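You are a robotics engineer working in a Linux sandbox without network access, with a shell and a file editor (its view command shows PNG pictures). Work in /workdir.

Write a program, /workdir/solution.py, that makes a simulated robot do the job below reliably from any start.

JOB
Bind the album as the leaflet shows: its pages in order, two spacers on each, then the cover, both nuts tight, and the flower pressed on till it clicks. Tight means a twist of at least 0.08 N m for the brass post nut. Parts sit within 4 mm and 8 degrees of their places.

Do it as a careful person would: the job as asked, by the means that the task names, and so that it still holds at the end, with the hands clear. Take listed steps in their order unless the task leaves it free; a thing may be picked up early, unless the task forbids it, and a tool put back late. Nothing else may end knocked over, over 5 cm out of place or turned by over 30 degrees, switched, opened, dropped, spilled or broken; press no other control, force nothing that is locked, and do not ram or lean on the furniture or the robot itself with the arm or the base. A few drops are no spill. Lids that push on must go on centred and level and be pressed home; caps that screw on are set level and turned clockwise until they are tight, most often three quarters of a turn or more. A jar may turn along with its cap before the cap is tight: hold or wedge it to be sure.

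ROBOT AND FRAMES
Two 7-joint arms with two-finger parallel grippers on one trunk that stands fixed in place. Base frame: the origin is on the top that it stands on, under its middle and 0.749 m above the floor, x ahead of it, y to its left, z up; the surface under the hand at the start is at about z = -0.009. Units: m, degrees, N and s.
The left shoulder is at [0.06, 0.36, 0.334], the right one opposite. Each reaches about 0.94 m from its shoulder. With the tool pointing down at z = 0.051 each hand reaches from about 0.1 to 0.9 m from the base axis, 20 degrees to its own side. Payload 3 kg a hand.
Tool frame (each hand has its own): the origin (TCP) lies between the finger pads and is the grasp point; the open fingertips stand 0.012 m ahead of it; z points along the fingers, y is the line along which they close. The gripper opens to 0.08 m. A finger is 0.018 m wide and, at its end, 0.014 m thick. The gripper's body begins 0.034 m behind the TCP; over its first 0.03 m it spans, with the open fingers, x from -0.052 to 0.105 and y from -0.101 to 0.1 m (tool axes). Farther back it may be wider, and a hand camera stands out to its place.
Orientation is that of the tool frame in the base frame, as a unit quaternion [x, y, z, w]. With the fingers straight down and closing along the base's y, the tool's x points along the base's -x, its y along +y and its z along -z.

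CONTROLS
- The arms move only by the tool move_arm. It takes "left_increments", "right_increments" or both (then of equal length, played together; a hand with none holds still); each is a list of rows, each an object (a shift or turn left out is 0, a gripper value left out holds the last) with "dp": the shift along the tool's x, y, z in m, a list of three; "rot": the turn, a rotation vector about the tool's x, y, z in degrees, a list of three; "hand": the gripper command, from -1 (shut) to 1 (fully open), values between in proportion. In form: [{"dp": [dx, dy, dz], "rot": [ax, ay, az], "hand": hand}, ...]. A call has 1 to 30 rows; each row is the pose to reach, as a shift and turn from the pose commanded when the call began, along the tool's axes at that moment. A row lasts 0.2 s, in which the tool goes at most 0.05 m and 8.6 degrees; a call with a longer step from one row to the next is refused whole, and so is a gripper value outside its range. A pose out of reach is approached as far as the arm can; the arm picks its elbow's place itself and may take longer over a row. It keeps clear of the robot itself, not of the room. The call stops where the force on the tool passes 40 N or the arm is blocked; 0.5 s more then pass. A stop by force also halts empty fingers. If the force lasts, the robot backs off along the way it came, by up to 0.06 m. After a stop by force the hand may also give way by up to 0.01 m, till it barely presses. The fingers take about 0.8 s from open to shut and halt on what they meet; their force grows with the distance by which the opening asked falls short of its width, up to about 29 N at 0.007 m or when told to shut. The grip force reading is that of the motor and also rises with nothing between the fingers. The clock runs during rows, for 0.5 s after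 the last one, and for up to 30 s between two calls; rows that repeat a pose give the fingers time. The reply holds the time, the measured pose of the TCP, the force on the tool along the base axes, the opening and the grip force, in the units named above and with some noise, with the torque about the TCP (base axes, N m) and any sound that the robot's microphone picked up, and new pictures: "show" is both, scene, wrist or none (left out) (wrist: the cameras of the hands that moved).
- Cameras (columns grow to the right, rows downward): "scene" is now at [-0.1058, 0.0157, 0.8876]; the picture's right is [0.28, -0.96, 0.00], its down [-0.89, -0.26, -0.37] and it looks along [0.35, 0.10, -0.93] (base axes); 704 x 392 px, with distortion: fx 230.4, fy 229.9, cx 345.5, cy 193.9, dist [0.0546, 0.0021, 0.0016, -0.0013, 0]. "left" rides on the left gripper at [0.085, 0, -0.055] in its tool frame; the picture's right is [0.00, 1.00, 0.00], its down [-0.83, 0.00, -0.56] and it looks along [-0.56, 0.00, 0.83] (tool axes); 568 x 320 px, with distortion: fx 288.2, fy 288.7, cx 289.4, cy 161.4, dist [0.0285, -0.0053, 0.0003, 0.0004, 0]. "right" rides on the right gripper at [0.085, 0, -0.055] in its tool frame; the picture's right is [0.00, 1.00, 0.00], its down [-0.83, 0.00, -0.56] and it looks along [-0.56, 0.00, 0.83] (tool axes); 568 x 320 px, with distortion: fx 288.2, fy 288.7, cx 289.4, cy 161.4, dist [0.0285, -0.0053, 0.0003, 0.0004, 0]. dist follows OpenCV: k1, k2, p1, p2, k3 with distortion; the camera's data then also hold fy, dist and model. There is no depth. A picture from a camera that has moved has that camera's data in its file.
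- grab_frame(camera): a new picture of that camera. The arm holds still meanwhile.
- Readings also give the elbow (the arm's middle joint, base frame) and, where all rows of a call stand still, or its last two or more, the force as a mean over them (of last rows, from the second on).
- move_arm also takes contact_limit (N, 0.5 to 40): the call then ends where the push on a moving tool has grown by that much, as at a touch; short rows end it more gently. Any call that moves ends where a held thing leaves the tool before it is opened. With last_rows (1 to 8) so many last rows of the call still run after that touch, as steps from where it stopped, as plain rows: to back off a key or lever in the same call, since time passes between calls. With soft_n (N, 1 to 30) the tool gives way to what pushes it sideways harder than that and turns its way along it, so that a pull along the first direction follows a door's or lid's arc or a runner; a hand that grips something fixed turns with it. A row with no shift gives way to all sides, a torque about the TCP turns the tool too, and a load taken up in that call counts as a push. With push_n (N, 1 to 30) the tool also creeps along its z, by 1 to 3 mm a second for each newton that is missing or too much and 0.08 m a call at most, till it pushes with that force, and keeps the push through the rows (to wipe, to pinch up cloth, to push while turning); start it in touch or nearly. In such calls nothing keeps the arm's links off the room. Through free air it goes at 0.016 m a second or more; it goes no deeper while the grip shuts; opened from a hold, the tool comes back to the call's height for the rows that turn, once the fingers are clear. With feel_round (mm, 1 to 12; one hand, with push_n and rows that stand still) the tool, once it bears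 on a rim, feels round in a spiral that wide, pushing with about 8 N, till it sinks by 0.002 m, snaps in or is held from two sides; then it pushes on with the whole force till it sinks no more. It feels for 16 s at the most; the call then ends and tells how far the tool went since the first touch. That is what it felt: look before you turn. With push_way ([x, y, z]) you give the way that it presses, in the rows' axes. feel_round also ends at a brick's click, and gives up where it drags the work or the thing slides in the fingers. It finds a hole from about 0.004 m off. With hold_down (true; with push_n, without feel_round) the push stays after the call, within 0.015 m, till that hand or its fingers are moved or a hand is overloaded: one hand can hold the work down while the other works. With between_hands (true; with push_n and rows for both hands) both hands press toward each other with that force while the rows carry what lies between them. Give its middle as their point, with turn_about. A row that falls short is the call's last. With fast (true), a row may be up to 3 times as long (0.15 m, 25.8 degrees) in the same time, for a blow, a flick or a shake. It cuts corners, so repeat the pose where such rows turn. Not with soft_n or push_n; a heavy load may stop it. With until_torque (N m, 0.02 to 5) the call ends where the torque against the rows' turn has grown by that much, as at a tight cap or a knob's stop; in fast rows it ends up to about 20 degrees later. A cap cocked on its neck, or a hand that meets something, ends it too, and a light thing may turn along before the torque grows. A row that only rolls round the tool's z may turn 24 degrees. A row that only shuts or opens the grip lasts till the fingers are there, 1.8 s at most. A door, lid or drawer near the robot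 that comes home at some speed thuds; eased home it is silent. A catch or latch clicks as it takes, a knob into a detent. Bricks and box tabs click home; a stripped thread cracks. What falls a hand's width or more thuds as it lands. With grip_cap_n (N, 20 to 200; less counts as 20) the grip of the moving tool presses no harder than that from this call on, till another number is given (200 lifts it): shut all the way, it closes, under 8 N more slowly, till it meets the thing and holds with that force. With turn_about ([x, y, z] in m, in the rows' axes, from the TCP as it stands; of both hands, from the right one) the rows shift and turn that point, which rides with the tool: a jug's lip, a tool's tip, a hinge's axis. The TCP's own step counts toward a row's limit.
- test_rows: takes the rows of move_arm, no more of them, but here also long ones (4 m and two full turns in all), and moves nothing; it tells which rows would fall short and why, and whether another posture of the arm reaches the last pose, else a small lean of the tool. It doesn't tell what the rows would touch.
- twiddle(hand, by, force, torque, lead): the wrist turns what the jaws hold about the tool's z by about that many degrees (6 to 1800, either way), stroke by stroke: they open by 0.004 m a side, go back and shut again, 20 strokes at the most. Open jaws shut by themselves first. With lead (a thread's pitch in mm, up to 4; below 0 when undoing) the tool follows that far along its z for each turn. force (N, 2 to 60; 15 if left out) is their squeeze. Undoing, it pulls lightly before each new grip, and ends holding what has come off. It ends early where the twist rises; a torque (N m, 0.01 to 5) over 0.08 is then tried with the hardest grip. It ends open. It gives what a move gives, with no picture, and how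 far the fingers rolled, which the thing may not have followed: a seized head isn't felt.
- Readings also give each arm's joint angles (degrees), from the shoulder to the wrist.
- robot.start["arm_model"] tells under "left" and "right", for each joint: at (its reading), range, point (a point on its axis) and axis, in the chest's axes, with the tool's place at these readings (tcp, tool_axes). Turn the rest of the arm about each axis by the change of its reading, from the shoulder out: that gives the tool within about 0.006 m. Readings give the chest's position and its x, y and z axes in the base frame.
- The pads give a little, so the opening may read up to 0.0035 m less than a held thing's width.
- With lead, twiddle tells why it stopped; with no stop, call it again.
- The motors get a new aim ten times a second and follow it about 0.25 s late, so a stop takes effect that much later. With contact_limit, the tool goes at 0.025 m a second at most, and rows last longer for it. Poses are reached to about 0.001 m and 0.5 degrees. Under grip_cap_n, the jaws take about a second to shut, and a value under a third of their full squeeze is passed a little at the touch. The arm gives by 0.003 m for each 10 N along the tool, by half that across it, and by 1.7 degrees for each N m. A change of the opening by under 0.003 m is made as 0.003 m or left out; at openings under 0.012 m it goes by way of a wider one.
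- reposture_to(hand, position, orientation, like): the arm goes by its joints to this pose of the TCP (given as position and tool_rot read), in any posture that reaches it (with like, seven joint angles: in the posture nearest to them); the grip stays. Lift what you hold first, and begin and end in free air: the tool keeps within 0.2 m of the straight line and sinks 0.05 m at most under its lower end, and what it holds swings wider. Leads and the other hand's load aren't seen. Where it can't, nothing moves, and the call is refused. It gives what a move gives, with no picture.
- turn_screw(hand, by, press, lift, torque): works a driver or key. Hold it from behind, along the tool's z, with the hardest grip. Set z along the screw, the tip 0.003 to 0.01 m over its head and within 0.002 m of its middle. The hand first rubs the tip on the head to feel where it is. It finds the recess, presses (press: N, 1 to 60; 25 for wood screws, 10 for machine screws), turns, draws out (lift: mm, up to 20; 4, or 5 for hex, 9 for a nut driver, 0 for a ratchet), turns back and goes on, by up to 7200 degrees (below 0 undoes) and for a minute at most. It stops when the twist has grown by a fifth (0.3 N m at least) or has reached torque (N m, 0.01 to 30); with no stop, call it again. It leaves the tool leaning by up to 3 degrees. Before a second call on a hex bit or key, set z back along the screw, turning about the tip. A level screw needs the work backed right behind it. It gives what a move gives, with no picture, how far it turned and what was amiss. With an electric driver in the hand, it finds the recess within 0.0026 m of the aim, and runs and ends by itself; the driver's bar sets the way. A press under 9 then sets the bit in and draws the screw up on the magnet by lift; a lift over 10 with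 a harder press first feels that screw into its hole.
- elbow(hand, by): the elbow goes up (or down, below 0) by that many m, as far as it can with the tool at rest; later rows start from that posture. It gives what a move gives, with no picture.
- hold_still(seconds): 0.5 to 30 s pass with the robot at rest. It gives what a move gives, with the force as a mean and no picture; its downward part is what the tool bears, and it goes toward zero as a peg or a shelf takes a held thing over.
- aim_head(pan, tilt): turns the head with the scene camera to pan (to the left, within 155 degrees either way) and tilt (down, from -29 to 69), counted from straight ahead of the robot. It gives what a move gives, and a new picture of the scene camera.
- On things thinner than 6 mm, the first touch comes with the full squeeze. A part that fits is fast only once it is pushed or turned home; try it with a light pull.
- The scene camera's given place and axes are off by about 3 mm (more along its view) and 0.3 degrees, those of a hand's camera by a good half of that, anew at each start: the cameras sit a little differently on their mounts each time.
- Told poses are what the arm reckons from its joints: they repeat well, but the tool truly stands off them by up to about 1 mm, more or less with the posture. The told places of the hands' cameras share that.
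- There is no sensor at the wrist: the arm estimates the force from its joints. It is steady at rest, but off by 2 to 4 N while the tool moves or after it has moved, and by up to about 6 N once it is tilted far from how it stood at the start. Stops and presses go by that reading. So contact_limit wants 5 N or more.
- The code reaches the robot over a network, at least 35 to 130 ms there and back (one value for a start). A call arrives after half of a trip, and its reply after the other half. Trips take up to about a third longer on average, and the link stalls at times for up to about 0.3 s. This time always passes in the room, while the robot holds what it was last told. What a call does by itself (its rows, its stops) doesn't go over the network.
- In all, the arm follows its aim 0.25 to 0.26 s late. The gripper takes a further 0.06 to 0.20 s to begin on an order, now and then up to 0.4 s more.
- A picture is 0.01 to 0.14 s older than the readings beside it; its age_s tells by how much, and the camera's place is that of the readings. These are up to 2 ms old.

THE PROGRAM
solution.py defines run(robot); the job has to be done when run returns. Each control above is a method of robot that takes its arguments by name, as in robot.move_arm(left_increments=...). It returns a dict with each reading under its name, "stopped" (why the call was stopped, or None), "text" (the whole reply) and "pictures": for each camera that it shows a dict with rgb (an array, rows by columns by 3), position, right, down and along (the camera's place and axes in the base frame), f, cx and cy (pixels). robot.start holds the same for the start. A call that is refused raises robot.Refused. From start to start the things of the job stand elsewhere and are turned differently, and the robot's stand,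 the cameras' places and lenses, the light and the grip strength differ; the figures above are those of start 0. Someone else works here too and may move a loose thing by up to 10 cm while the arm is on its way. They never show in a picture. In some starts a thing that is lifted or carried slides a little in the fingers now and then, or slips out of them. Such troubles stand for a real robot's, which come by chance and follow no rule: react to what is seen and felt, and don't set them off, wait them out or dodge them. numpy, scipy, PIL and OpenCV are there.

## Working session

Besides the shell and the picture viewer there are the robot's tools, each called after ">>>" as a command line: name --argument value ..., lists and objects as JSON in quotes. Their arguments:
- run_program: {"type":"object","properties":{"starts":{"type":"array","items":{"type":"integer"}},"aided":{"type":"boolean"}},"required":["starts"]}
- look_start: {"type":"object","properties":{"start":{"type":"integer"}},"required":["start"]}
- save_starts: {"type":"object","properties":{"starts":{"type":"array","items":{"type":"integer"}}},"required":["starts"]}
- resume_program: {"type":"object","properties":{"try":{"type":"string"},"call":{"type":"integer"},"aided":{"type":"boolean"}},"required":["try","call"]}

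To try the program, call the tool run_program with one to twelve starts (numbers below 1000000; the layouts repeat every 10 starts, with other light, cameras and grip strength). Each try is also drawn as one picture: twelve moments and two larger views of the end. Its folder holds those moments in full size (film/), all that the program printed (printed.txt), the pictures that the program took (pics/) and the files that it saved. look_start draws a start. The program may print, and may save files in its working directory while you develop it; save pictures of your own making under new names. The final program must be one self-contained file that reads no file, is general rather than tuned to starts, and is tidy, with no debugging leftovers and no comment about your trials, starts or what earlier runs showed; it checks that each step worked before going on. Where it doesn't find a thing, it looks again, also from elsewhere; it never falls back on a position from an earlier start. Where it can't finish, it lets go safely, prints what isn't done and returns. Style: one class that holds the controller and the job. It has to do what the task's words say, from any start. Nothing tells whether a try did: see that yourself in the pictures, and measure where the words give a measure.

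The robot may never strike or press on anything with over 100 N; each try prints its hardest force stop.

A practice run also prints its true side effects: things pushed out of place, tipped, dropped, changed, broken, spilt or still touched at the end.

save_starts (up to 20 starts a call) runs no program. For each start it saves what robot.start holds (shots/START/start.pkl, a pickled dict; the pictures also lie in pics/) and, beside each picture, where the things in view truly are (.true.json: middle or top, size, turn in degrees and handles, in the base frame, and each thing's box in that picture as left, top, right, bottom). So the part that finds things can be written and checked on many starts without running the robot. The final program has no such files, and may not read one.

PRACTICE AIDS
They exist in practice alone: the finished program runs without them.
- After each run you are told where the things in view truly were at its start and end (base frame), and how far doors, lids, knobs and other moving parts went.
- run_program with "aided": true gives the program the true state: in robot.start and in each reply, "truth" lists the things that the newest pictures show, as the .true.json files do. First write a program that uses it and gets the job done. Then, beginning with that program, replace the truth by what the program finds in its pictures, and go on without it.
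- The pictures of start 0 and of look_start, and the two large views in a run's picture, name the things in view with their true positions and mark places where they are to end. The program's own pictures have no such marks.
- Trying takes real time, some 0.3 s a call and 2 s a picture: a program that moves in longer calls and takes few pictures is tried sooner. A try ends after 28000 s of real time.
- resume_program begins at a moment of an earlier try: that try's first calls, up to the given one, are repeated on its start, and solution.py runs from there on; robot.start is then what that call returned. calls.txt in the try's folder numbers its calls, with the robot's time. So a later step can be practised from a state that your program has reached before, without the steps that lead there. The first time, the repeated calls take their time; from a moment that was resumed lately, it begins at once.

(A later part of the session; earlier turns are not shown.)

```bash
cd /workdir; ls; wc -l src/*.py; for r in 020_start46 020_start34; do echo == $r; grep -E "^(PICK|RESULT|NOWAY|FE|SET_D)|out of reach|'hand': -1.0" runs/$r/log.txt | cut -c1-220 | head -50; done
```

```text
dev
lg
mk.sh
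pics
pp
runs
shots
solution.py
src
src_v1
src_v2
st
start0
v
   13 src/a_head.py
  154 src/b_kit.py
  340 src/c_vis.py
  144 src/d_arm.py
   32 src/e_hold.py
  711 src/f_job.py
 1394 total
== 020_start46
PICK left spacer turn 0 lean 0 [448.25 430.16  -9.69   0.     0.     0.  ] cost 1.44 [call 37 t 64.1 cpu 50]
  #46 move_arm left {'n': 1, 'hand': -1.0} t 104.6 [448.3 432.2   4.7] F [2.6, -2.3, 2.0] T -0.04 gap 0.015 q [-10  24   0 153   0   3 -11]  
SET_DOWN  [call 48 t 107.2 cpu 50]
FEEL
  #58 move_arm left {'n': 5, 'dp': [0.1, -0.4, 119.0], 'rot': [0.1, 0.0, 0.2]} t 131.9 [143.6 275.5  42.2] F [1.6, 0.2, 3.7] T 0.17 gap 0.0449 q [ 45  16   0 165   0  55   0] TEXT left hand out of reach, approached as fa
  #59 move_arm left {'contact_limit': 9, 'n': 8, 'dp': [-22.0, 0.7, 19.5], 'rot': [-0.1, -0.1, -0.1]} t 135.6 [142.3 277.7  27.7] F [1.9, -0.1, 0.5] T 0.05 gap 0.0449 q [-38  51  56 160 -52  76  41] TEXT left hand out of
  #64 move_arm left {'n': 1, 'hand': -1.0} t 142.2 [141.8 278.2   7.2] F [2.4, -2.6, 1.7] T -0.16 gap 0.0147 q [-35  53  52 158 -55  74  42]  
  #65 move_arm left {'n': 3, 'dp': [24.8, 0.1, -16.9], 'rot': [0.0, 0.0, 0.0]} t 143.9 [142.6 277.7  31.9] F [2.2, -1.1, -0.2] T -0.14 gap 0.0147 q [-52  70  61 159 -63  94  51] TEXT left hand out of reach, approached as
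SET_DOWN  [call 66 t 145.9 cpu 57]
FELT 9
PICK left yellow turn 252 lean 52 [ 195.5   455.1    -9.35 -106.2     0.      0.  ] cost 0.62 [call 74 t 160.4 cpu 59]
  #83 move_arm left {'n': 1, 'hand': -1.0} t 171.9 [185.3 414.6   8.3] F [2.4, 2.0, 1.1] T 0.18 gap 0.026 q [  0  23 -10 163  -6  46  -4]  
SET_DOWN  [call 85 t 174.8 cpu 59]
RESULT ok
== 020_start34
FEEL
  #40 move_arm left {'n': 5, 'dp': [0.2, -0.1, 118.1], 'rot': [-0.2, 0.0, 0.2]} t 96.4 [144.  275.7  50.9] F [0.9, 0.8, 1.6] T -0.09 gap 0.0451 q [ 44  14   1 166   0  57   0] TEXT left hand out of reach, approached as f
  #41 move_arm left {'contact_limit': 9, 'n': 8, 'dp': [-23.0, 0.2, 20.3], 'rot': [0.3, -0.3, -0.1]} t 97.8 [142.9 276.8  41.2] F [1.5, 0.2, 3.0] T -0.02 gap 0.0451 q [ 44  16   1 165  -1  55   0] TEXT left hand out of r
  #44 move_arm left {'contact_limit': 7, 'n': 12, 'dp': [-6.1, 0.2, 9.5], 'rot': [-0.2, 0.1, -0.2]} t 102.5 [143.3 276.7  17. ] F [2.3, -0.8, 2.3] T -0.04 gap 0.0451 q [ 45  22   0 164   0  50  -1] TEXT left hand out of 
  #47 move_arm left {'n': 1, 'dp': [3.8, 0.4, 3.7], 'rot': [-0.1, -0.1, 0.1]} t 105.4 [143.4 277.   15.2] F [2.8, 0.1, 3.0] T 0.05 gap 0.0451 q [ 45  23   0 163   0  50   0] TEXT left hand out of reach, approached as far
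  #50 move_arm left {'n': 1, 'hand': -1.0} t 108.0 [145.5 275.4  16.9] F [3.1, 0.9, 1.3] T 0.12 gap 0.0 q [ 45  22   0 164   0  50   0]  
  #57 move_arm left {'contact_limit': 9, 'n': 8, 'dp': [-20.9, -0.6, 18.9], 'rot': [0.1, 0.2, 0.0]} t 118.7 [151.2 272.2  44. ] F [-0.1, -0.1, 1.8] T -0.07 gap 0.0456 q [ 26  13  10 167   4  52   3] TEXT left hand out of
  #62 move_arm left {'n': 1, 'hand': -1.0} t 125.1 [151.1 271.8  17.4] F [1.4, -0.5, 1.1] T -0.1 gap 0.0 q [ 26  20   9 165   3  47   3]  
  #70 move_arm right {'n': 5, 'dp': [-0.3, -0.5, 118.6], 'rot': [0.1, 0.0, 0.0]} t 142.3 [ 143.9 -276.9   50.7] F [-1.3, 0.6, -0.7] T 0.26 gap 0.0451 q [ 44  13   1 166   0  57   0] TEXT right hand out of reach, approach
  #71 move_arm right {'contact_limit': 9, 'n': 8, 'dp': [-22.6, 0.5, 19.1], 'rot': [0.1, 0.0, 0.0]} t 143.7 [ 143.2 -276.8   40.6] F [-0.9, 1.8, -0.6] T 0.33 gap 0.0451 q [ 44  16   1 165   0  55   0] TEXT right hand out
  #74 move_arm right {'contact_limit': 7, 'n': 12, 'dp': [-6.2, -0.0, 9.9], 'rot': [0.2, 0.1, 0.1]} t 148.4 [ 143.5 -276.3   16.4] F [-2.0, 0.9, 0.5] T 0.37 gap 0.0451 q [ 46  22   0 163   0  51   0] TEXT right hand out 
  #77 move_arm right {'n': 1, 'dp': [3.6, -0.2, 3.4], 'rot': [-0.1, -0.1, -0.2]} t 151.2 [ 143.5 -276.    15.3] F [-1.6, 0.3, 0.2] T 0.24 gap 0.0451 q [ 46  23   0 163   0  50   0] TEXT right hand out of reach, approache
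  #80 move_arm right {'n': 1, 'hand': -1.0} t 153.8 [ 145.6 -275.1   17.1] F [-0.8, 0.3, -0.4] T 0.16 gap 0.0 q [ 46  22   0 163   0  51   0]  
  #90 move_arm right {'n': 1, 'hand': -1.0} t 172.2 [ 148.7 -271.7   11.7] F [0.1, -0.8, 0.1] T 0.14 gap 0.0 q [-46  65  58 158 -64  85  48]  
  #92 move_arm right {'n': 3, 'dp': [23.7, 0.1, -18.4], 'rot': [0.0, 0.0, 0.0]} t 174.1 [ 148.6 -271.6   11.7] F [0.2, -0.8, 0.6] T 0.12 gap 0.0459 q [-46  65  58 158 -64  85  48] TEXT right hand out of reach, approached
FELT 9
PICK left yellow turn 216 lean 52 [ 201.12  416.65   -2.31 -132.58    0.      0.  ] cost 0.84 [call 93 t 176.0 cpu 73]
  #101 move_arm left {'contact_limit': 9, 'n': 8, 'dp': [-22.2, -0.4, 17.5], 'rot': [0.2, 0.0, 0.2]} t 188.7 [174.8 386.2  46.8] F [2.1, -1.7, -1.2] T -0.17 gap 0.0375 q [ -6  12  -6 168   1  52  -1] TEXT left hand out o
  #103 move_arm left {'contact_limit': 9, 'n': 7, 'dp': [-21.7, 0.1, 17.3], 'rot': [0.2, 0.0, 0.2]} t 190.4 [177.  386.3  44.4] F [0.1, -1.3, -1.3] T -0.1 gap 0.0375 q [ -6  12  -5 168   1  52  -1] TEXT left hand out of 
  #106 move_arm left {'contact_limit': 7, 'n': 13, 'dp': [-6.5, 0.1, 10.1], 'rot': [-0.1, -0.1, -0.2]} t 195.4 [177.8 386.7  15.7] F [1.3, 0.1, 0.1] T -0.1 gap 0.0375 q [ -6  20  -5 166   3  46  -3] TEXT left hand out of
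  #110 move_arm left {'n': 1, 'hand': -1.0} t 199.7 [178.1 386.5  14. ] F [1.5, -0.8, -0.9] T -0.25 gap 0.0259 q [ -6  21  -5 165   2  46  -2]  
RESULT the yellow slipped out of the fingers
```

```bash
cd /workdir; cat src/a_head.py src/b_kit.py src/c_vis.py
```

```text
"""Binds the post album: five pages with two spacers on each, the cover, two nuts and the flower.

Lengths are in metres and angles in degrees. The pose of a thing is (x, y, z, yaw, pitch, roll) of
the middle of its underside in the base frame.
"""
import heapq
import itertools
from types import SimpleNamespace

import cv2
import numpy as np
from scipy.spatial.transform import Rotation

# ---------------------------------------------------------------------------- the album kit

PAGES = ('pink', 'yellow', 'green', 'blue', 'orange')  # in the leaflet's order
SHEETS = PAGES + ('cover',)
SMALL_PARTS = ('spacer', 'nut', 'flower')
SIZE = {**{page: (0.126, 0.086, 0.0022) for page in PAGES},
        'cover': (0.13, 0.09, 0.003), 'board': (0.13, 0.09, 0.003),
        'spacer': (0.016, 0.016, 0.008), 'nut': (0.022, 0.022, 0.011), 'flower': (0.0276, 0.0276, 0.009)}
LAYER = SIZE['pink'][2] + SIZE['spacer'][2]

# Places on a sheet or the board, from its middle; rectangles are (x0, x1, y0, y1).
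HOLES = np.array([(-0.052, 0.026, 0), (-0.052, -0.026, 0)])
STUD = np.array([0.041, -0.021, 0])
PHOTO = (-0.032, 0.027, -0.0091, 0.0357)
CAPTION = (-0.029, 0.023, -0.035, -0.0165)
CHIP = (0.033, 0.055, -0.011, 0.011)
LABEL = (-0.008, 0.044, 0.011, 0.029)
HANDLE_HEIGHT = 0.008  # of a page's wooden chip and of the cover's label
HOLE_RADIUS, PIN_RADIUS, PETAL_RADIUS, HEART_RADIUS = 0.00325, 0.0024, 0.0047, 0.0042
CHAMFER = 0.001  # at the tips of the posts and the stud
STUD_HEIGHT = 0.004
BOARD_FACE, POST_TOP = 0.009, 0.0695  # above the table
COVER_FACE = BOARD_FACE + len(PAGES) * LAYER + SIZE['cover'][2]
FULL_PILE = COVER_FACE + HANDLE_HEIGHT
JIG = (0.154, 0.134, 0.016)
LEAFLET = (0.42, 0.193, 0.265)
LEAFLET_RUN = 0.153  # how far the top of its face stands behind the foot

# Redness and yellowness, counted from those of pale wood.
WOOD = np.array([0.13, 0.24], np.float32)
COLOURS = {'pink': (0.38, -0.32), 'yellow': (0.12, 0.66), 'green': (-0.72, 0.5), 'blue': (-0.45, -0.87),
           'orange': (0.62, 0.33), 'cover': (-0.8, -0.21), 'board': (-0.83, -0.21)}


def binding_steps():
    """The leaflet's steps: a name, the kind of part, and its place counted from the table under the board."""
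    height = BOARD_FACE
    for page in PAGES:
        yield f'the {page} page', page, up(height)
        for hole, post in zip(HOLES, ('far', 'near')):
            yield f'the {post} spacer on the {page} page', 'spacer', hole + up(height + SIZE[page][2])
        height += LAYER
    yield 'the cover', 'cover', up(height)
    for hole, post in zip(HOLES, ('far', 'near')):
        yield f'the {post} nut', 'nut', hole + up(COVER_FACE)
    yield 'the flower', 'flower', STUD + up(COVER_FACE)


# ---------------------------------------------------------------------------- geometry

def rot_z(angle):
    c, s = np.cos(np.radians(angle)), np.sin(np.radians(angle))
    o = np.zeros_like(c)
    return np.stack([c, -s, o, s, c, o, o, o, o + 1], -1).reshape(np.shape(c) + (3, 3))


def rot_y(angle):
    c, s = np.cos(np.radians(angle)), np.sin(np.radians(angle))
    o = np.zeros_like(c)
    return np.stack([c, o, s, o, o + 1, o, -s, o, c], -1).reshape(np.shape(c) + (3, 3))


def wrap(angle, period=360):
    return (angle + period / 2) % period - period / 2


def heading(vector):
    return np.degrees(np.arctan2(vector[1], vector[0]))


def length(vectors):
    return np.linalg.norm(vectors, axis=-1)


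def up(height):
    return np.array([0, 0, height], float)


def level(point, yaw=0.0):
    return np.r_[point, yaw, 0.0, 0.0]


def raised(pose, height):
    return pose + level(up(height))


def turned(pose, angle):
    return pose + level(up(0), angle)


def axes_of(pose):
    return Rotation.from_euler('ZYX', pose[..., 3:], degrees=True).as_matrix()


def on(pose, points):
    """Where points of a thing are when it has this pose."""
    return pose[:3] + np.asarray(points) @ axes_of(pose).T


def shifted(pose, point):
    """The pose of a point of a thing."""
    return np.r_[on(pose, point), pose[3:]]


def block(pose, size, rounding=0.0):
    """A solid that stands on the pose: a box, or with rounding an upright cylinder."""
    half = np.array(size, float) / 2
    return on(pose, up(half[2])), axes_of(pose), half - (rounding, rounding, 0), rounding


def distance_to(blocks, points):
    """From each point to the nearest of the solids; 0 inside of one."""
    nearest = np.full(np.shape(points)[:-1], np.inf)
    for middle, axes, half, rounding in blocks:
        out = np.maximum(np.abs((points - middle) @ axes) - half, 0)
        nearest = np.minimum(nearest, np.hypot(np.maximum(length(out[..., :2]) - rounding, 0), out[..., 2]))
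    return nearest


def blocks_of(kind, pose):
    if kind in SMALL_PARTS:
        return [block(pose, SIZE[kind], SIZE[kind][0] / 2)]
    size = (0.052, 0.018, HANDLE_HEIGHT) if kind == 'cover' else (0.027, 0.027, HANDLE_HEIGHT)
    return [block(pose, SIZE[kind]), block(shifted(pose, handle_of(kind)), size)]


def handle_of(kind):
    """The foot of what the fingers take, in the thing's own frame."""
    if kind in SMALL_PARTS:
        return np.zeros(3)
    x0, x1, y0, y1 = LABEL if kind == 'cover' else CHIP
    return np.array([(x0 + x1) / 2, (y0 + y1) / 2, SIZE[kind][2]])


def underside(kind):
    """Points spread over the underside of a thing."""
    long, wide, _ = SIZE[kind]
    return np.array(list(itertools.product(np.linspace(-long / 2, long / 2, 2 + int(long / 0.02)),
                                           np.linspace(-wide / 2, wide / 2, 2 + int(wide / 0.02)), [0])))


def surroundings(board, leaflet):
    """Solids for the leaflet, for all that is behind it and for the workplaces to either side."""
    wide, deep, high = LEAFLET
    slope = np.degrees(np.arctan2(LEAFLET_RUN, high))
    face = shifted(leaflet, (0, -deep / 2 - 0.002, 0)) + (0, 0, 0, 90, slope, 0)
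    solids = [block(shifted(face, (deep / 2, 0, 0)), (deep, wide, np.hypot(high, LEAFLET_RUN))),
              block(shifted(leaflet, (0, deep / 2 + 0.12, 0)), (3, 0.2, 1.2))]
    for side in (-1, 1):
        solids += [block(shifted(board, (side * 1.13, 0, 0)), (1, 2, 0.07)),
                   block(shifted(board, (side * 1.2, 0.48, 0)), (1, 1, 0.28))]
    return solids


# ---------------------------------------------------------------------------- outlines
# An outline has one row for each point: its place (3), the normal that points away from the
# thing's colour (3), and how much lower the edge is seen where that side faces the camera.

def line_edge(start, end, normal, count, drop=0.0):
    return np.c_[np.linspace(start, end, count + 2)[1:-1], np.tile([*normal, drop], (count, 1))]


def box_edge(rectangle, z, drop=0.0, sense=1):
    x0, x1, y0, y1 = rectangle
    along, across = int((x1 - x0) / 0.004), int((y1 - y0) / 0.004)
    return np.vstack([line_edge((x0, y0, z), (x1, y0, z), (0, -sense, 0), along, drop),
                      line_edge((x0, y1, z), (x1, y1, z), (0, sense, 0), along, drop),
                      line_edge((x0, y0, z), (x0, y1, z), (-sense, 0, 0), across, drop),
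                      line_edge((x1, y0, z), (x1, y1, z), (sense, 0, 0), across, drop)])


def round_edge(middle, radius, drop=0.0, sense=1, angles=range(0, 360, 12)):
    outward = rot_z(np.array(angles, float))[:, :, 0]
    return np.c_[middle + radius * outward, sense * outward, np.full(len(outward), drop)]


def outline_of(kind):
    long, wide, high = SIZE[kind]
    if kind == 'flower':
        petals = [round_edge(rot_z(petal) @ (long / 2 - PETAL_RADIUS, 0, high), PETAL_RADIUS, high,
                             angles=range(petal - 60, petal + 61, 30)) for petal in range(0, 360, 60)]
        return np.vstack(petals + [round_edge(up(high), HEART_RADIUS, sense=-1, angles=range(0, 360, 20))])
    if kind in SMALL_PARTS:
        return round_edge(up(high), long / 2, high)
    edges = [box_edge((-long / 2, long / 2, -wide / 2, wide / 2), high, high)]
    if kind in SHEETS:
        edges += [round_edge(hole + up(high), HOLE_RADIUS, high, -1, range(0, 360, 30)) for hole in HOLES]
    if kind in PAGES:
        edges += [box_edge(PHOTO, high, sense=-1), box_edge(CAPTION, high, sense=-1)]
    return np.vstack(edges)


def leaflet_outline():
    wide, deep, high = LEAFLET
    side, foot, rise = np.array([wide / 2, 0, 0]), np.array([0, -deep / 2, 0]), np.array([0, LEAFLET_RUN, high])
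    return np.vstack([line_edge(foot - side, foot + side, -rise / length(rise), 24),
                      line_edge(foot + rise - side, foot + rise + side, rise / length(rise), 24),
                      line_edge(foot - side, foot + rise - side, (-1, 0, 0), 18),
                      line_edge(foot + side, foot + rise + side, (1, 0, 0), 18)])


def fingertip_outline():
    """The far and the inner edge of each dark pad of the open gripper, in the tool frame."""
    return np.vstack([edge for side in (-1, 1) for edge in (
        line_edge((0.0085, 0.041 * side, 0.0095), (0.0085, 0.049 * side, 0.0095), (0.65, 0, 0.76), 6),
        line_edge((-0.0037, 0.04 * side, 0.0125), (-0.0057, 0.04 * side, 0.0095), (0, -side, 0), 6))])


def pin_outline(height, bearing):
    """A post or the stud from its tip down, for a camera that looks along the bearing."""
    sides = [rot_z(bearing + turn)[:, 0] for turn in (-90, 90)]
    return np.vstack([line_edge(PIN_RADIUS * side - up(CHAMFER), PIN_RADIUS * side - up(height), side, 10)
                      for side in sides]
                     + [round_edge(-up(CHAMFER), PIN_RADIUS, angles=bearing + np.linspace(-70, 70, 14))])


# ---------------------------------------------------------------------------- pictures

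CAMERA_PLACE = np.array([0.0852, 0, -0.0554])
CAMERA_AXES = np.array([(0, 1, 0), (-0.827, 0, -0.5622), (-0.5622, 0, 0.827)])
FINGER = np.array([(x, y, z) for x in (-0.011, 0.011)
                   for y, z in ((-0.001, 0.012), (0.015, 0.012), (-0.001, -0.01), (0.031, -0.026), (0.01, -0.034))])


def project(view, points):
    """The pixels of points; those far outside the field of view get (-1, -1)."""
    local = (np.asarray(points) - view.position).astype(np.float32) @ view.axes.T.astype(np.float32)
    depth = np.maximum(local[..., 2], 1e-3)
    x, y = local[..., 0] / depth, local[..., 1] / depth
    k1, k2, p1, p2, k3 = view.distortion
    r2 = np.minimum(x * x + y * y, 4)
    gain = 1 + r2 * (k1 + r2 * (k2 + r2 * k3))
    pixels = np.stack([view.f * (x * gain + 2 * p1 * x * y + p2 * (r2 + 2 * x * x)) + view.cx,
                       view.fy * (y * gain + p1 * (r2 + 2 * y * y) + 2 * p2 * x * y) + view.cy], -1)
    return np.where((r2 < 4)[..., None], pixels, -1).astype(np.float32)


def sample(view, image, points):
    """The values of an image at a two-dimensional array of points; NaN where they aren't seen."""
    return cv2.remap(image, project(view, points), None, cv2.INTER_LINEAR, borderValue=(np.nan,) * 4)


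def make_view(picture, gap=None, mount_error=(0, 0, 0)):
    """A picture as tones (log brightness, redness, yellowness), with its camera.

    For a hand's camera, gap is the opening of the fingers, which are blanked out."""
    rgb = cv2.GaussianBlur(np.asarray(picture['rgb'], np.float32), (0, 0), 0.6) + 6
    mean = rgb.mean(2, keepdims=True)
    view = SimpleNamespace(
        tones=np.dstack([np.log(mean), -np.diff(rgb) / mean - WOOD]),
        position=np.array(picture['position'], float),
        axes=np.array([picture['right'], picture['down'], picture['along']], float),
        f=picture['f'], fy=picture.get('fy', picture['f']), cx=picture['cx'], cy=picture['cy'],
        distortion=[float(k) for k in picture.get('dist', [0] * 5)])
    view.tool_axes = view.axes.T @ CAMERA_AXES
    view.tcp = view.position - view.tool_axes @ CAMERA_PLACE
    view.position = view.position + view.tool_axes @ mount_error
    for side in (-1, 1) if gap is not None else ():
        corners = view.tcp + ((FINGER + (0, gap / 2, 0)) * (1, side, 1)) @ view.tool_axes.T
        cv2.fillConvexPoly(view.tones, cv2.convexHull(project(view, corners).round().astype(int)), (np.nan,) * 3)
    return view


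def likeness(tones, kind):
    """An image that is higher on a thing of this kind than around it."""
    light, red, yellow = np.moveaxis(tones, -1, 0)
    if kind in COLOURS:
        a, b = (float(c) for c in COLOURS[kind] / np.sum(np.square(COLOURS[kind])))
        return np.clip(a * red + b * yellow - np.abs(a * yellow - b * red), 0, 1)
    if kind == 'spacer':
        return 1.5 * np.minimum(red, 0.35) - light - 2 * np.maximum(yellow - 0.15, 0)
    if kind == 'nut':
        return 2 * yellow + 3 * np.maximum(light - 5.2, 0)
    if kind in ('flower', 'leaflet'):
        return light - 3 * np.hypot(red + 0.08, yellow + 0.16)
    if kind == 'finger':
        return -np.exp(light) / 250
    return 0.7 * tones  # for things that shine or lie in deep shade: every change counts


def contrasts(view, image, outline, poses, reach):
    """For each pose and each point of an outline, the image just inside less the image just outside."""
    turn = axes_of(poses).transpose(0, 2, 1)
    points, normals = poses[:, None, :3] + outline[:, :3] @ turn, outline[:, 3:6] @ turn
    facing = np.sum(normals * (view.position - points), -1) > 0
    points = points - (facing * outline[:, 6])[..., None] * turn[:, None, 2]
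    step = sample(view, image, points - reach * normals) - sample(view, image, points + reach * normals)
    return length(step) if image.ndim == 3 else step


def fit(views, kind, outline, pose, spread):
    """The pose near the given one at which the outline lies best on edges of that kind.

    Each view may have an outline of its own. Also gives the contrast that is found at each of their points."""
    images = [likeness(view.tones, kind) for view in views]
    outlines = np.broadcast_to(outline, (len(views), *np.shape(outline)[-2:]))
    pixel = np.mean([length(pose[:3] - view.position) / view.f for view in views])

    def steps(poses, reach):
        return np.hstack([contrasts(*one, poses, reach) for one in zip(views, images, outlines)])

    dice = np.random.default_rng(0)
    lever = np.radians(length(outlines[..., :2]).max()) / 2
    scatter = np.diag(np.square(np.pad(spread, (0, 6 - len(spread)))))
    for _ in range(14):
        poses = dice.multivariate_normal(pose, scatter, 250, check_valid='ignore')
        doubt = np.max(np.sqrt(np.diag(scatter)) * (1, 1, 0.5, lever, lever, lever))
        edges = np.tanh(2 * steps(poses, np.clip(doubt, 1.2 * pixel, 8 * pixel)))
        usual = np.nansum(edges, 0) / np.maximum(np.isfinite(edges).sum(0), 1)
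        score = np.where(np.isnan(edges), usual, edges).sum(1)
        best = poses[np.argsort(-score)[:25]]
        scatter = 0.7 * (best - pose).T @ (best - pose) / len(best) + 0.3 * scatter
        pose = best.mean(0)
    return pose, steps(pose[None], 2 * pixel)[0]


def support(steps, least):
    """The share of an outline's visible points that have an edge; nothing if most of it is hidden."""
    seen = steps[~np.isnan(steps)]
    return np.mean(seen > least) if len(seen) > 0.3 * len(steps) else 0.0


def top_view(view, z, cell):
    """The level plane at height z that a camera sees steeply enough: its points and their tones."""
    reach = 1.7 * (view.position[2] - z)
    steps = np.arange(-reach, reach, cell)
    points = np.stack(np.meshgrid(view.position[0] + steps, view.position[1] + steps, z), -1)[:, :, 0]
    tones = sample(view, view.tones, points)
    tones[length(points[..., :2] - view.position[:2]) > reach] = np.nan
    x, y, wide, high = cv2.boundingRect(np.isfinite(tones[..., 0]).astype(np.uint8))
    return points[y:y + high + 1, x:x + wide + 1], tones[y:y + high + 1, x:x + wide + 1]


def peaks(image, apart, least, most):
    """Rows and columns of the highest local peaks of an image."""
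    image = image.copy()
    for _ in range(most):
        _, value, _, (column, row) = cv2.minMaxLoc(image)
        if value < least:
            return
        yield row, column
        cv2.circle(image, (column, row), int(apart), least - 1, -1)


def sheet_stencil(kind, yaw, cell, half):
    """Weights that add up to 1 on a sheet's colour and to -1 where it can't be."""
    steps = np.arange(-half, half + 1) * cell
    x, y, _ = np.moveaxis(np.stack(np.meshgrid(steps, steps, 0), -1)[:, :, 0] @ rot_z(yaw), -1, 0)

    def within(x0, x1, y0, y1, rim=0.0):
        return (x > x0 - rim) & (x < x1 + rim) & (y > y0 - rim) & (y < y1 + rim)

    long, wide, _ = SIZE[kind]
    border = (-long / 2, long / 2, -wide / 2, wide / 2)
    coloured, plain = within(*border), [within(*border, 0.009) & ~within(*border)]
    if kind in PAGES:
        plain.append(within(*CAPTION) | within(*CHIP))
        coloured &= ~within(*PHOTO)
    elif kind == 'cover':
        plain.append(within(*LABEL))
    coloured &= ~plain[-1]
    return (coloured / coloured.sum() - np.mean([part / part.sum() for part in plain], 0)).astype(np.float32)


def find_sheets(view, kinds, z):
    """Yields (kind, pose, score) for the sheets of these kinds that seem to lie at height z."""
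    cell, half, room = 0.003, 31, 50
    points, tones = top_view(view, z + SIZE['cover'][2], cell)
    for kind in kinds:
        image = np.pad(np.nan_to_num(np.clip(2.5 * likeness(tones, kind) - 0.4, 0, 1), nan=0.2), room,
                       constant_values=0.2)
        for row, column in peaks(cv2.blur(image, (25, 25))[room:-room, room:-room], 25, 0.25, 3):
            patch = image[row:row + 2 * room + 1, column:column + 2 * room + 1]
            matches = {yaw: cv2.minMaxLoc(cv2.matchTemplate(patch, sheet_stencil(kind, yaw, cell, half), cv2.TM_CCORR))
                       for yaw in range(-180, 180, 6)}
            yaw = max(matches, key=lambda turn: matches[turn][1])
            _, match, _, corner = matches[yaw]
            if match < 0.35:
                continue
            rough = level(np.r_[points[row, column, :2] + (np.array(corner) + half - room) * cell, z], yaw)
            pose, score = judge(view, kind, rough)
            yield kind, pose, match * score


def locate(views, kind, rough, doubt, height_doubt=0.0):
    """Fits the outline of a thing whose tilt is known."""
    turn = {'spacer': 0, 'nut': 0, 'flower': 15}.get(kind, 2.5)
    return fit(views, kind, outline_of(kind), rough, (doubt, doubt, height_doubt, turn))


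def ring_tone(view, pose, radius):
    """The usual tone on a ring around a pose."""
    tones = sample(view, view.tones, on(pose, round_edge(up(0), radius)[None, :, :3]))[0]
    return np.nanmedian(tones, 0) if np.isfinite(tones).any() else tones[0]


def judge(view, kind, rough, doubt=0.002):
    """The pose of a thing near a rough one, and how much it looks like its kind there (0 to 1)."""
    pose, steps = locate([view], kind, rough, doubt)
    if kind not in SMALL_PARTS or not support(steps, 0.1):
        return pose, support(steps, 0.1)
    wide, _, high = SIZE[kind]
    light, red, yellow = face = ring_tone(view, raised(pose, high), 0.33 * wide)
    spot = ring_tone(view, raised(pose, high), 0.001) - face
    coloured = {'spacer': 0 < red < 0.6 and -0.2 < yellow < 0.25 and spot[0] < 0.3,
                'nut': -0.2 < red < 0.7 and (yellow > 0.15 or light > 5.35) and all(abs(spot) < (0.25, 0.15, 0.15)),
                'flower': -0.2 < red < 0.08 and -0.3 < yellow < 0.05 and spot[2] > 0.12}[kind]
    return pose, coloured * support(steps, max(0.12, 0.3 * np.nanmedian(steps)))


def find_small_parts(view, z, possible):
    """Yields (kind, pose, score) for the small parts that seem to lie at height z, where that is possible."""
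    cell = 0.002
    points, tones = top_view(view, z + 0.005, cell)
    for kind in SMALL_PARTS:
        image = likeness(tones, kind)
        image = np.nan_to_num(image, nan=np.nanmedian(image))
        radius = SIZE[kind][0] / 2 / cell
        blurred = cv2.GaussianBlur(image, (0, 0), radius / 2.5)
        around = [np.roll(blurred, np.round(2 * radius * rot_z(turn)[:2, 0]).astype(int), (0, 1))
                  for turn in range(0, 360, 30)]
        for row, column in peaks(blurred - np.sort(around, 0)[-2], 2 * radius, 0.12, 40):
            rough = level(np.r_[points[row, column, :2], z])
            if possible(rough[:3]):
                yield kind, *judge(view, kind, rough)


def merged(found):
    """One thing for each group of sightings at the same place, the surest first."""
    things = []
    for kind, pose, score in sorted((one for one in found if one[2] > 0.35), key=lambda one: -one[2]):
        same = [thing for thing in things if thing.kind == kind and length((thing.pose - pose)[:2]) < 0.8 * SIZE[kind][1]]
        if same:
            same[0].score += score
        else:
            things.append(SimpleNamespace(kind=kind, pose=pose, score=score))
    return sorted(things, key=lambda thing: -thing.score)


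def nearest_views(views, points):
    """The four nearest views that show most of these points, and steeply enough."""
    middle = points.mean(0)
    good = [view for view in views if np.isfinite(sample(view, view.tones, points[None])).mean() > 0.9
            and length((view.position - middle)[:2]) < 1.7 * (view.position - middle)[2]]
    return sorted(good, key=lambda view: length(view.position - middle))[:4]


def agreement(views, kind, rough):
    """The pose of a thing by the nearest views that show it, and how well they all bear it out."""
    outline = outline_of(kind)
    views = nearest_views(views, on(rough, outline[:, :3] * (2 if kind in SMALL_PARTS else 1)))
    if not views:
        return rough, 0.0
    if kind in SHEETS:
        pose, steps = fit(views, kind, outline, rough, (0.004, 0.004, 0.006, 2, 5, 5))
        return pose, support(steps, 0.1)
    pose, _ = fit(views, kind, outline, rough, (0.001, 0.001, 0.001 * (len(views) > 1), 10 * (kind == 'flower')))
    return pose, np.mean([judge(view, kind, pose, 0.0007)[1] for view in views])


def find_pins(views, rough, tips, height):
    """The pose at which posts or the stud, with their tips at these points of it, are seen."""
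    outlines = [np.vstack([pin_outline(height, heading(on(rough, tip) - view.position) - rough[3]) + np.pad(tip, (0, 4))
                           for tip in tips]) for view in views]
    pose, steps = fit(views, 'any', outlines, rough, (0.0015, 0.0015, 0.001, len(tips) - 1))
    if support(steps, 0.1) < 0.6:
        raise RuntimeError('the pin that it goes on is not in view')
    return pose


def find_leaflet(overview, views, board):
    """The pose of the leaflet, which stands somewhere behind the board."""
    outline, found = leaflet_outline(), []
    for place in itertools.product((-0.075, -0.025, 0.025, 0.075), (0.23, 0.27), [0]):
        rough, _ = fit([overview], 'leaflet', outline, shifted(board, place), (0.015, 0.02, 0, 3))
        pose, steps = fit(views, 'leaflet', outline, rough, (0.006, 0.006, 0, 1))
        found.append((support(steps[~np.isnan(steps)], 0.1), pose))
    score, pose = max(found, key=lambda one: one[0])
    if score < 0.6:
        raise RuntimeError('the leaflet is not in view')
    return pose


def mount_error_of(pictures):
    """How far a hand's camera sits from its told place, in tool axes, by the open fingers in its pictures."""
    errors = []
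    for view in map(make_view, pictures):
        outline = fingertip_outline()
        outline[:, :3], outline[:, 3:6] = outline[:, :3] @ view.tool_axes.T, outline[:, 3:6] @ view.tool_axes.T
        pose, _ = fit([view], 'finger', outline, level(view.tcp), (0.002, 0.002, 0.002))
        errors.append((view.tcp - pose[:3]) @ view.tool_axes)
    return np.median(errors, 0)
```

```bash
cd /workdir; cat src/d_arm.py src/e_hold.py
```

```text
# ---------------------------------------------------------------------------- the arms
# The figures are those of the right arm; the left one is its mirror image.

HANDS = ('left', 'right')
OTHER = {'left': 'right', 'right': 'left'}
MIRROR = {'left': np.diag([1.0, -1.0, 1.0]), 'right': np.eye(3)}
FOOT, SHOULDER = np.array([0.06, -0.36, 0]), np.array([0.06, -0.36, 0.334])
UPPER_ARM, FOREARM, WRIST = np.array([(0.0825, 0, 0.316), (-0.0825, 0, 0.384), (-0.088, 0, 0.207)])
JOINT_ENDS = np.array([(-164, 164), (-99, 99), (-164, 164), (30, 174), (-164, 164), (-33, 130), (-209, 119)])
FINGERTIP, FINGER_HALF_WIDTH, PALM, FULL_GAP = 0.012, 0.009, 0.034, 0.08

# Balls that cover the arm: link, middle in the link's frame, radius. Link 7 is the tool.
BALLS = np.array(
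    [(0, 0, 0, .01, .072), (0, 0, 0, .055, .066), (0, 0, 0, .1, .06), (0, -.06, 0, .07, .06),
     (0, -.09, .03, .02, .065), (0, -.09, -.03, .02, .065), (0, 0, .065, -.005, .032), (0, 0, -.065, -.005, .032),
     (1, 0, 0, -.19, .057), (1, 0, 0, -.15, .057), (1, 0, -.015, -.115, .057), (1, 0, -.05, -.06, .052),
     (1, 0, -.075, 0, .056), (1, 0, -.025, 0, .057),
     (2, 0, .025, 0, .057), (2, 0, .075, 0, .056), (2, 0, .05, .06, .052), (2, 0, .012, .12, .057),
     (2, 0, 0, .17, .057),
     (3, 0, 0, .216, .057), (3, .015, .015, .256, .052), (3, .0825, .06, .316, .052), (3, .0825, .02, .316, .052),
     (4, 0, -.02, 0, .052), (4, 0, -.06, 0, .052), (4, -.0825, 0, .095, .056), (4, -.07, -.015, .06, .052),
     (5, 0, 0, -.22, .054), (5, 0, .05, -.18, .04), (5, 0, .075, -.13, .032), (5, 0, .085, -.085, .034),
     (5, 0, .09, -.045, .037), (5, 0, .08, 0, .05), (5, 0, .035, 0, .05), (5, 0, -.005, 0, .05),
     (6, -.088, 0, -.035, .047), (6, -.088, 0, .01, .047), (7, 0, 0, -.16, .046), (7, 0, 0, -.13, .046),
     (7, .09, 0, -.064, .025), (7, .06, 0, -.09, .015), (7, -.028, 0, -.065, .026), (7, 0, -.065, -.125, .028)]
    + [(7, 0, y, z, r) for y in (-.077, -.04, 0, .04, .077) for z, r in ((-.058, .025), (-.088, .028))]
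    + [(7, 0, side * y, z, r) for side in (-1, 1) for y, z, r in ((.021, 0, .013), (.03, -.025, .016))])
LINK, RADIUS = BALLS[:, 0].astype(int), BALLS[:, 4]
SWINGING = (LINK >= 3) & ((LINK < 7) | (BALLS[:, 3] < -PALM))  # all that sweeps the room, but for the fingers
FEET = [block(level(MIRROR[hand] @ FOOT - up(0.02)), (0.15, 0.15, 0.4), 0.075) for hand in HANDS]
PLATE_CORNERS = [MIRROR[hand] @ FOOT + rot_z(bearing) @ (radius, 0, 0)  # of the square plates under the feet
                 for hand in HANDS for bearing in (-45, 45) for radius in (0.11, 0.121)]
MAST = [block(level((0, 0, -0.01)), (0.108, 0.108, 0.065), 0.054),
        block(level((-0.045, 0, 0.05)), (0.17, 0.07, 0.07)),
        block(np.array([-0.025, 0, 0.12, 0, -7, 0]), (0.05, 0.05, 0.68)),
        block(level((-0.12, 0, 0.78)), (0.2, 0.2, 0.2))]


def tool_axes(yaw, lean=0.0):
    """Fingers down with the camera looking along yaw; leaning turns the camera to look more steeply."""
    return rot_z(yaw) @ rot_y(180 + lean)


def turn_between(start, end):
    """The rotation vector from one orientation to another, about the first one's axes."""
    return Rotation.from_matrix(np.swapaxes(start, -1, -2) @ end).as_rotvec(degrees=True)


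def link_frames(hand, joints):
    """Origins and axes of the foot, the six links and the tool, for each row of joint angles."""
    joints = np.atleast_2d(joints)
    axes = [rot_z(np.zeros(len(joints)))]
    for number in range(7):
        axes.append(axes[-1] @ (rot_y if number % 2 else rot_z)(joints[:, number]))
    shoulder = axes[0] @ SHOULDER
    elbow = shoulder + axes[3] @ UPPER_ARM
    wrist = elbow + axes[4] @ FOREARM
    origins = [axes[0] @ FOOT, shoulder, shoulder, shoulder, elbow, wrist, wrist, wrist + axes[6] @ WRIST]
    return np.stack(origins, 1) @ MIRROR[hand], MIRROR[hand] @ np.stack(axes, 1) @ MIRROR[hand]


def ball_middles(hand, joints):
    origins, axes = link_frames(hand, joints)
    return origins[:, LINK] + np.einsum('nkij,kj->nki', axes[:, LINK], BALLS[:, 1:4] @ MIRROR[hand])


def least_gap(balls, some, other_balls, others):
    """For each posture, the least distance between two sets of balls."""
    first, second = balls[:, some], other_balls[:, others].transpose(0, 2, 1)
    squares = np.sum(first ** 2, 2, keepdims=True) + np.sum(second ** 2, 1, keepdims=True) - 2 * first @ second
    return (np.sqrt(np.abs(squares)) - RADIUS[some, None] - RADIUS[others]).min((1, 2))


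def joint_room(joints):
    """How far the joint that is nearest to an end is from it."""
    return np.minimum(joints - JOINT_ENDS[:, 0], JOINT_ENDS[:, 1] - joints).min(-1)


def awkwardness(joints):
    """A cost for a swung elbow, a stretched arm and joints near their ends."""
    return (np.abs(joints[..., 2]) / 100 + (joints[..., 2] / 55) ** 4 + np.abs(joints[..., 4]) / 30
            + np.maximum(0, 65 - joints[..., 3]) / 20 + np.maximum(0, 7 - joint_room(joints)) / 2)


def postures(hand, position, axes):
    """Joint angles that reach a pose of the tool, the least awkward first."""
    position, axes = MIRROR[hand] @ position, MIRROR[hand] @ axes @ MIRROR[hand]
    plain = heading(position - SHOULDER) - heading(np.cross(axes[:, 1], up(1)))
    q7 = np.arange(JOINT_ENDS[6, 0] - 1, JOINT_ENDS[6, 1], 3.0) + plain % 3
    frame6 = axes @ rot_z(-q7)
    reach = position - frame6 @ WRIST - SHOULDER
    upper, fore = length(UPPER_ARM), length(FOREARM)
    found = []
    with np.errstate(invalid='ignore'):
        q4 = np.degrees(np.arccos((length(reach) ** 2 - upper ** 2 - fore ** 2) / (2 * upper * fore))
                        + np.arctan2(UPPER_ARM[0], UPPER_ARM[2]) - np.arctan2(FOREARM[0], FOREARM[2]))
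        reach4, reach6 = rot_y(-q4) @ UPPER_ARM + FOREARM, np.einsum('nji,nj->ni', frame6, reach)
        for wrist_side, shoulder_side in itertools.product((1, -1), repeat=2):
            q6 = np.degrees(wrist_side * np.arccos(reach4[:, 2] / np.hypot(reach6[:, 0], reach6[:, 2]))
                            - np.arctan2(reach6[:, 0], reach6[:, 2]))
            q5 = wrap(heading(reach4.T) - heading(np.einsum('nij,nj->in', rot_y(q6), reach6)))
            frame3 = frame6 @ rot_y(-q6) @ rot_z(-q5) @ rot_y(-q4)
            q1 = heading(shoulder_side * frame3[:, :, 2].T)
            q2 = shoulder_side * np.degrees(np.arccos(frame3[:, 2, 2]))
            q3 = heading(shoulder_side * (frame3[:, 2] * (-1, 1, 1)).T)
            found.append(np.stack([q1, q2, q3, q4, q5, wrap(q6), q7], 1))
    found = np.vstack(found)
    found = found[joint_room(found) > 1.5]
    return found[np.argsort(awkwardness(found))]


def follow(hand, joints, position, axes):
    """Where these postures go when rows take the tool to a nearby pose: by the least joint motion."""
    for _ in range(3):
        origins, frames = link_frames(hand, joints)
        hinges = np.stack([frames[:, k + 1, :, 1] if k % 2 else MIRROR[hand][1, 1] * frames[:, k + 1, :, 2]
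                           for k in range(7)], 1)
        jacobian = np.dstack([np.cross(hinges, origins[:, 7:] - origins[:, 1:]), hinges])
        error = np.c_[position - origins[:, 7], Rotation.from_matrix(axes @ frames[:, 7].transpose(0, 2, 1)).as_rotvec()]
        joints = joints + np.degrees(np.einsum('ni,nij->nj', error, np.linalg.pinv(jacobian)))
    return joints


def ring_posture(hand, inward, radius, height, lean=0.0):
    """The plain posture with the tool at this bearing and distance from the arm's own foot."""
    yaw = inward * MIRROR[hand][1, 1]
    return postures(hand, MIRROR[hand] @ FOOT + rot_z(yaw) @ (radius, 0, height), tool_axes(yaw, lean))[0]


def stepping_stones(hand, ends):
    """Postures that may serve on the way between these two: plain ones, and others close to either end."""
    origins, axes = link_frames(hand, ends)
    bearings = heading((origins[:, 7] @ MIRROR[hand] - FOOT).T)
    rings = [ring_posture(hand, 0, radius, height) for radius in (0.35, 0.45) for height in (0.17, 0.34)]
    stones = [np.r_[q1, ring[1:6], q7] for q1 in (*np.linspace(*bearings, 3), -20, 20)
              for ring in rings for q7 in ends[:, 6]]
    for end, position, turn, bearing in zip(ends, origins[:, 7], axes[:, 7], bearings):
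        for shift in (up(0.08), *(rot_z(np.arange(0, 360, 60)) @ (0.08, 0, 0.04))):
            near = follow(hand, end[None], position + shift, turn)[0]
            halfway = (near + np.r_[bearing, rings[2][1:6], near[6]]) / 2
            stones += [near, follow(hand, halfway[None], position + 1.5 * shift, link_frames(hand, halfway)[1][0, 7])[0]]
    return np.array([stone for stone in stones if joint_room(stone) > 3])


# ---------------------------------------------------------------------------- holding things

# For each kind: its width between the fingers, and the turn after which they fit on it again.
GRIPS = {'pink': (0.024, 90), 'yellow': (0.028, 36), 'green': (0.028, 60), 'blue': (0.027, 30),
         'orange': (0.023, 90), 'cover': (0.018, 180), 'spacer': (0.016, 15), 'nut': (0.022, 15),
         'flower': (0.025, 60)}
TIP_ROOM = 0.0015  # under the fingertips while they hold a thing
SIDE_ROOM = 0.005  # between each open finger and the thing
# The corners of the gripper's body that come down when it leans.
HEELS = np.array([(x, y, -0.0465) for x in (-0.052, 0.1) for y in (-0.024, -0.012, 0, 0.012, 0.024)])


def make_hold(hand, kind, turn=0, lean=0):
    """A way to hold a thing; grip is its pose from the TCP of a tool that has this lean and no yaw."""
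    corner = tool_axes(0, abs(lean)) @ (-FINGER_HALF_WIDTH, 0, FINGERTIP)  # the lowest one of a finger
    lowest = min(corner[2], *HEELS @ tool_axes(0, lean)[2])
    place = (min(corner[0], 0), 0, lowest - TIP_ROOM) - rot_z(turn) @ handle_of(kind)
    return SimpleNamespace(hand=hand, kind=kind, turn=turn, lean=lean, grip=level(place, turn))


def tool_for(hold, pose):
    """The tool's position and axes that put the held thing at this pose."""
    turn = axes_of(pose) @ axes_of(hold.grip).T
    return pose[:3] - turn @ hold.grip[:3], turn @ tool_axes(0, hold.lean)


def finger_points(gap):
    """Points on both fingers, in the tool frame."""
    one = np.vstack([FINGER, FINGER * (0, 1, 1)]) + (0, gap / 2, 0)
    return np.vstack([one, one * (1, -1, 1)])
```

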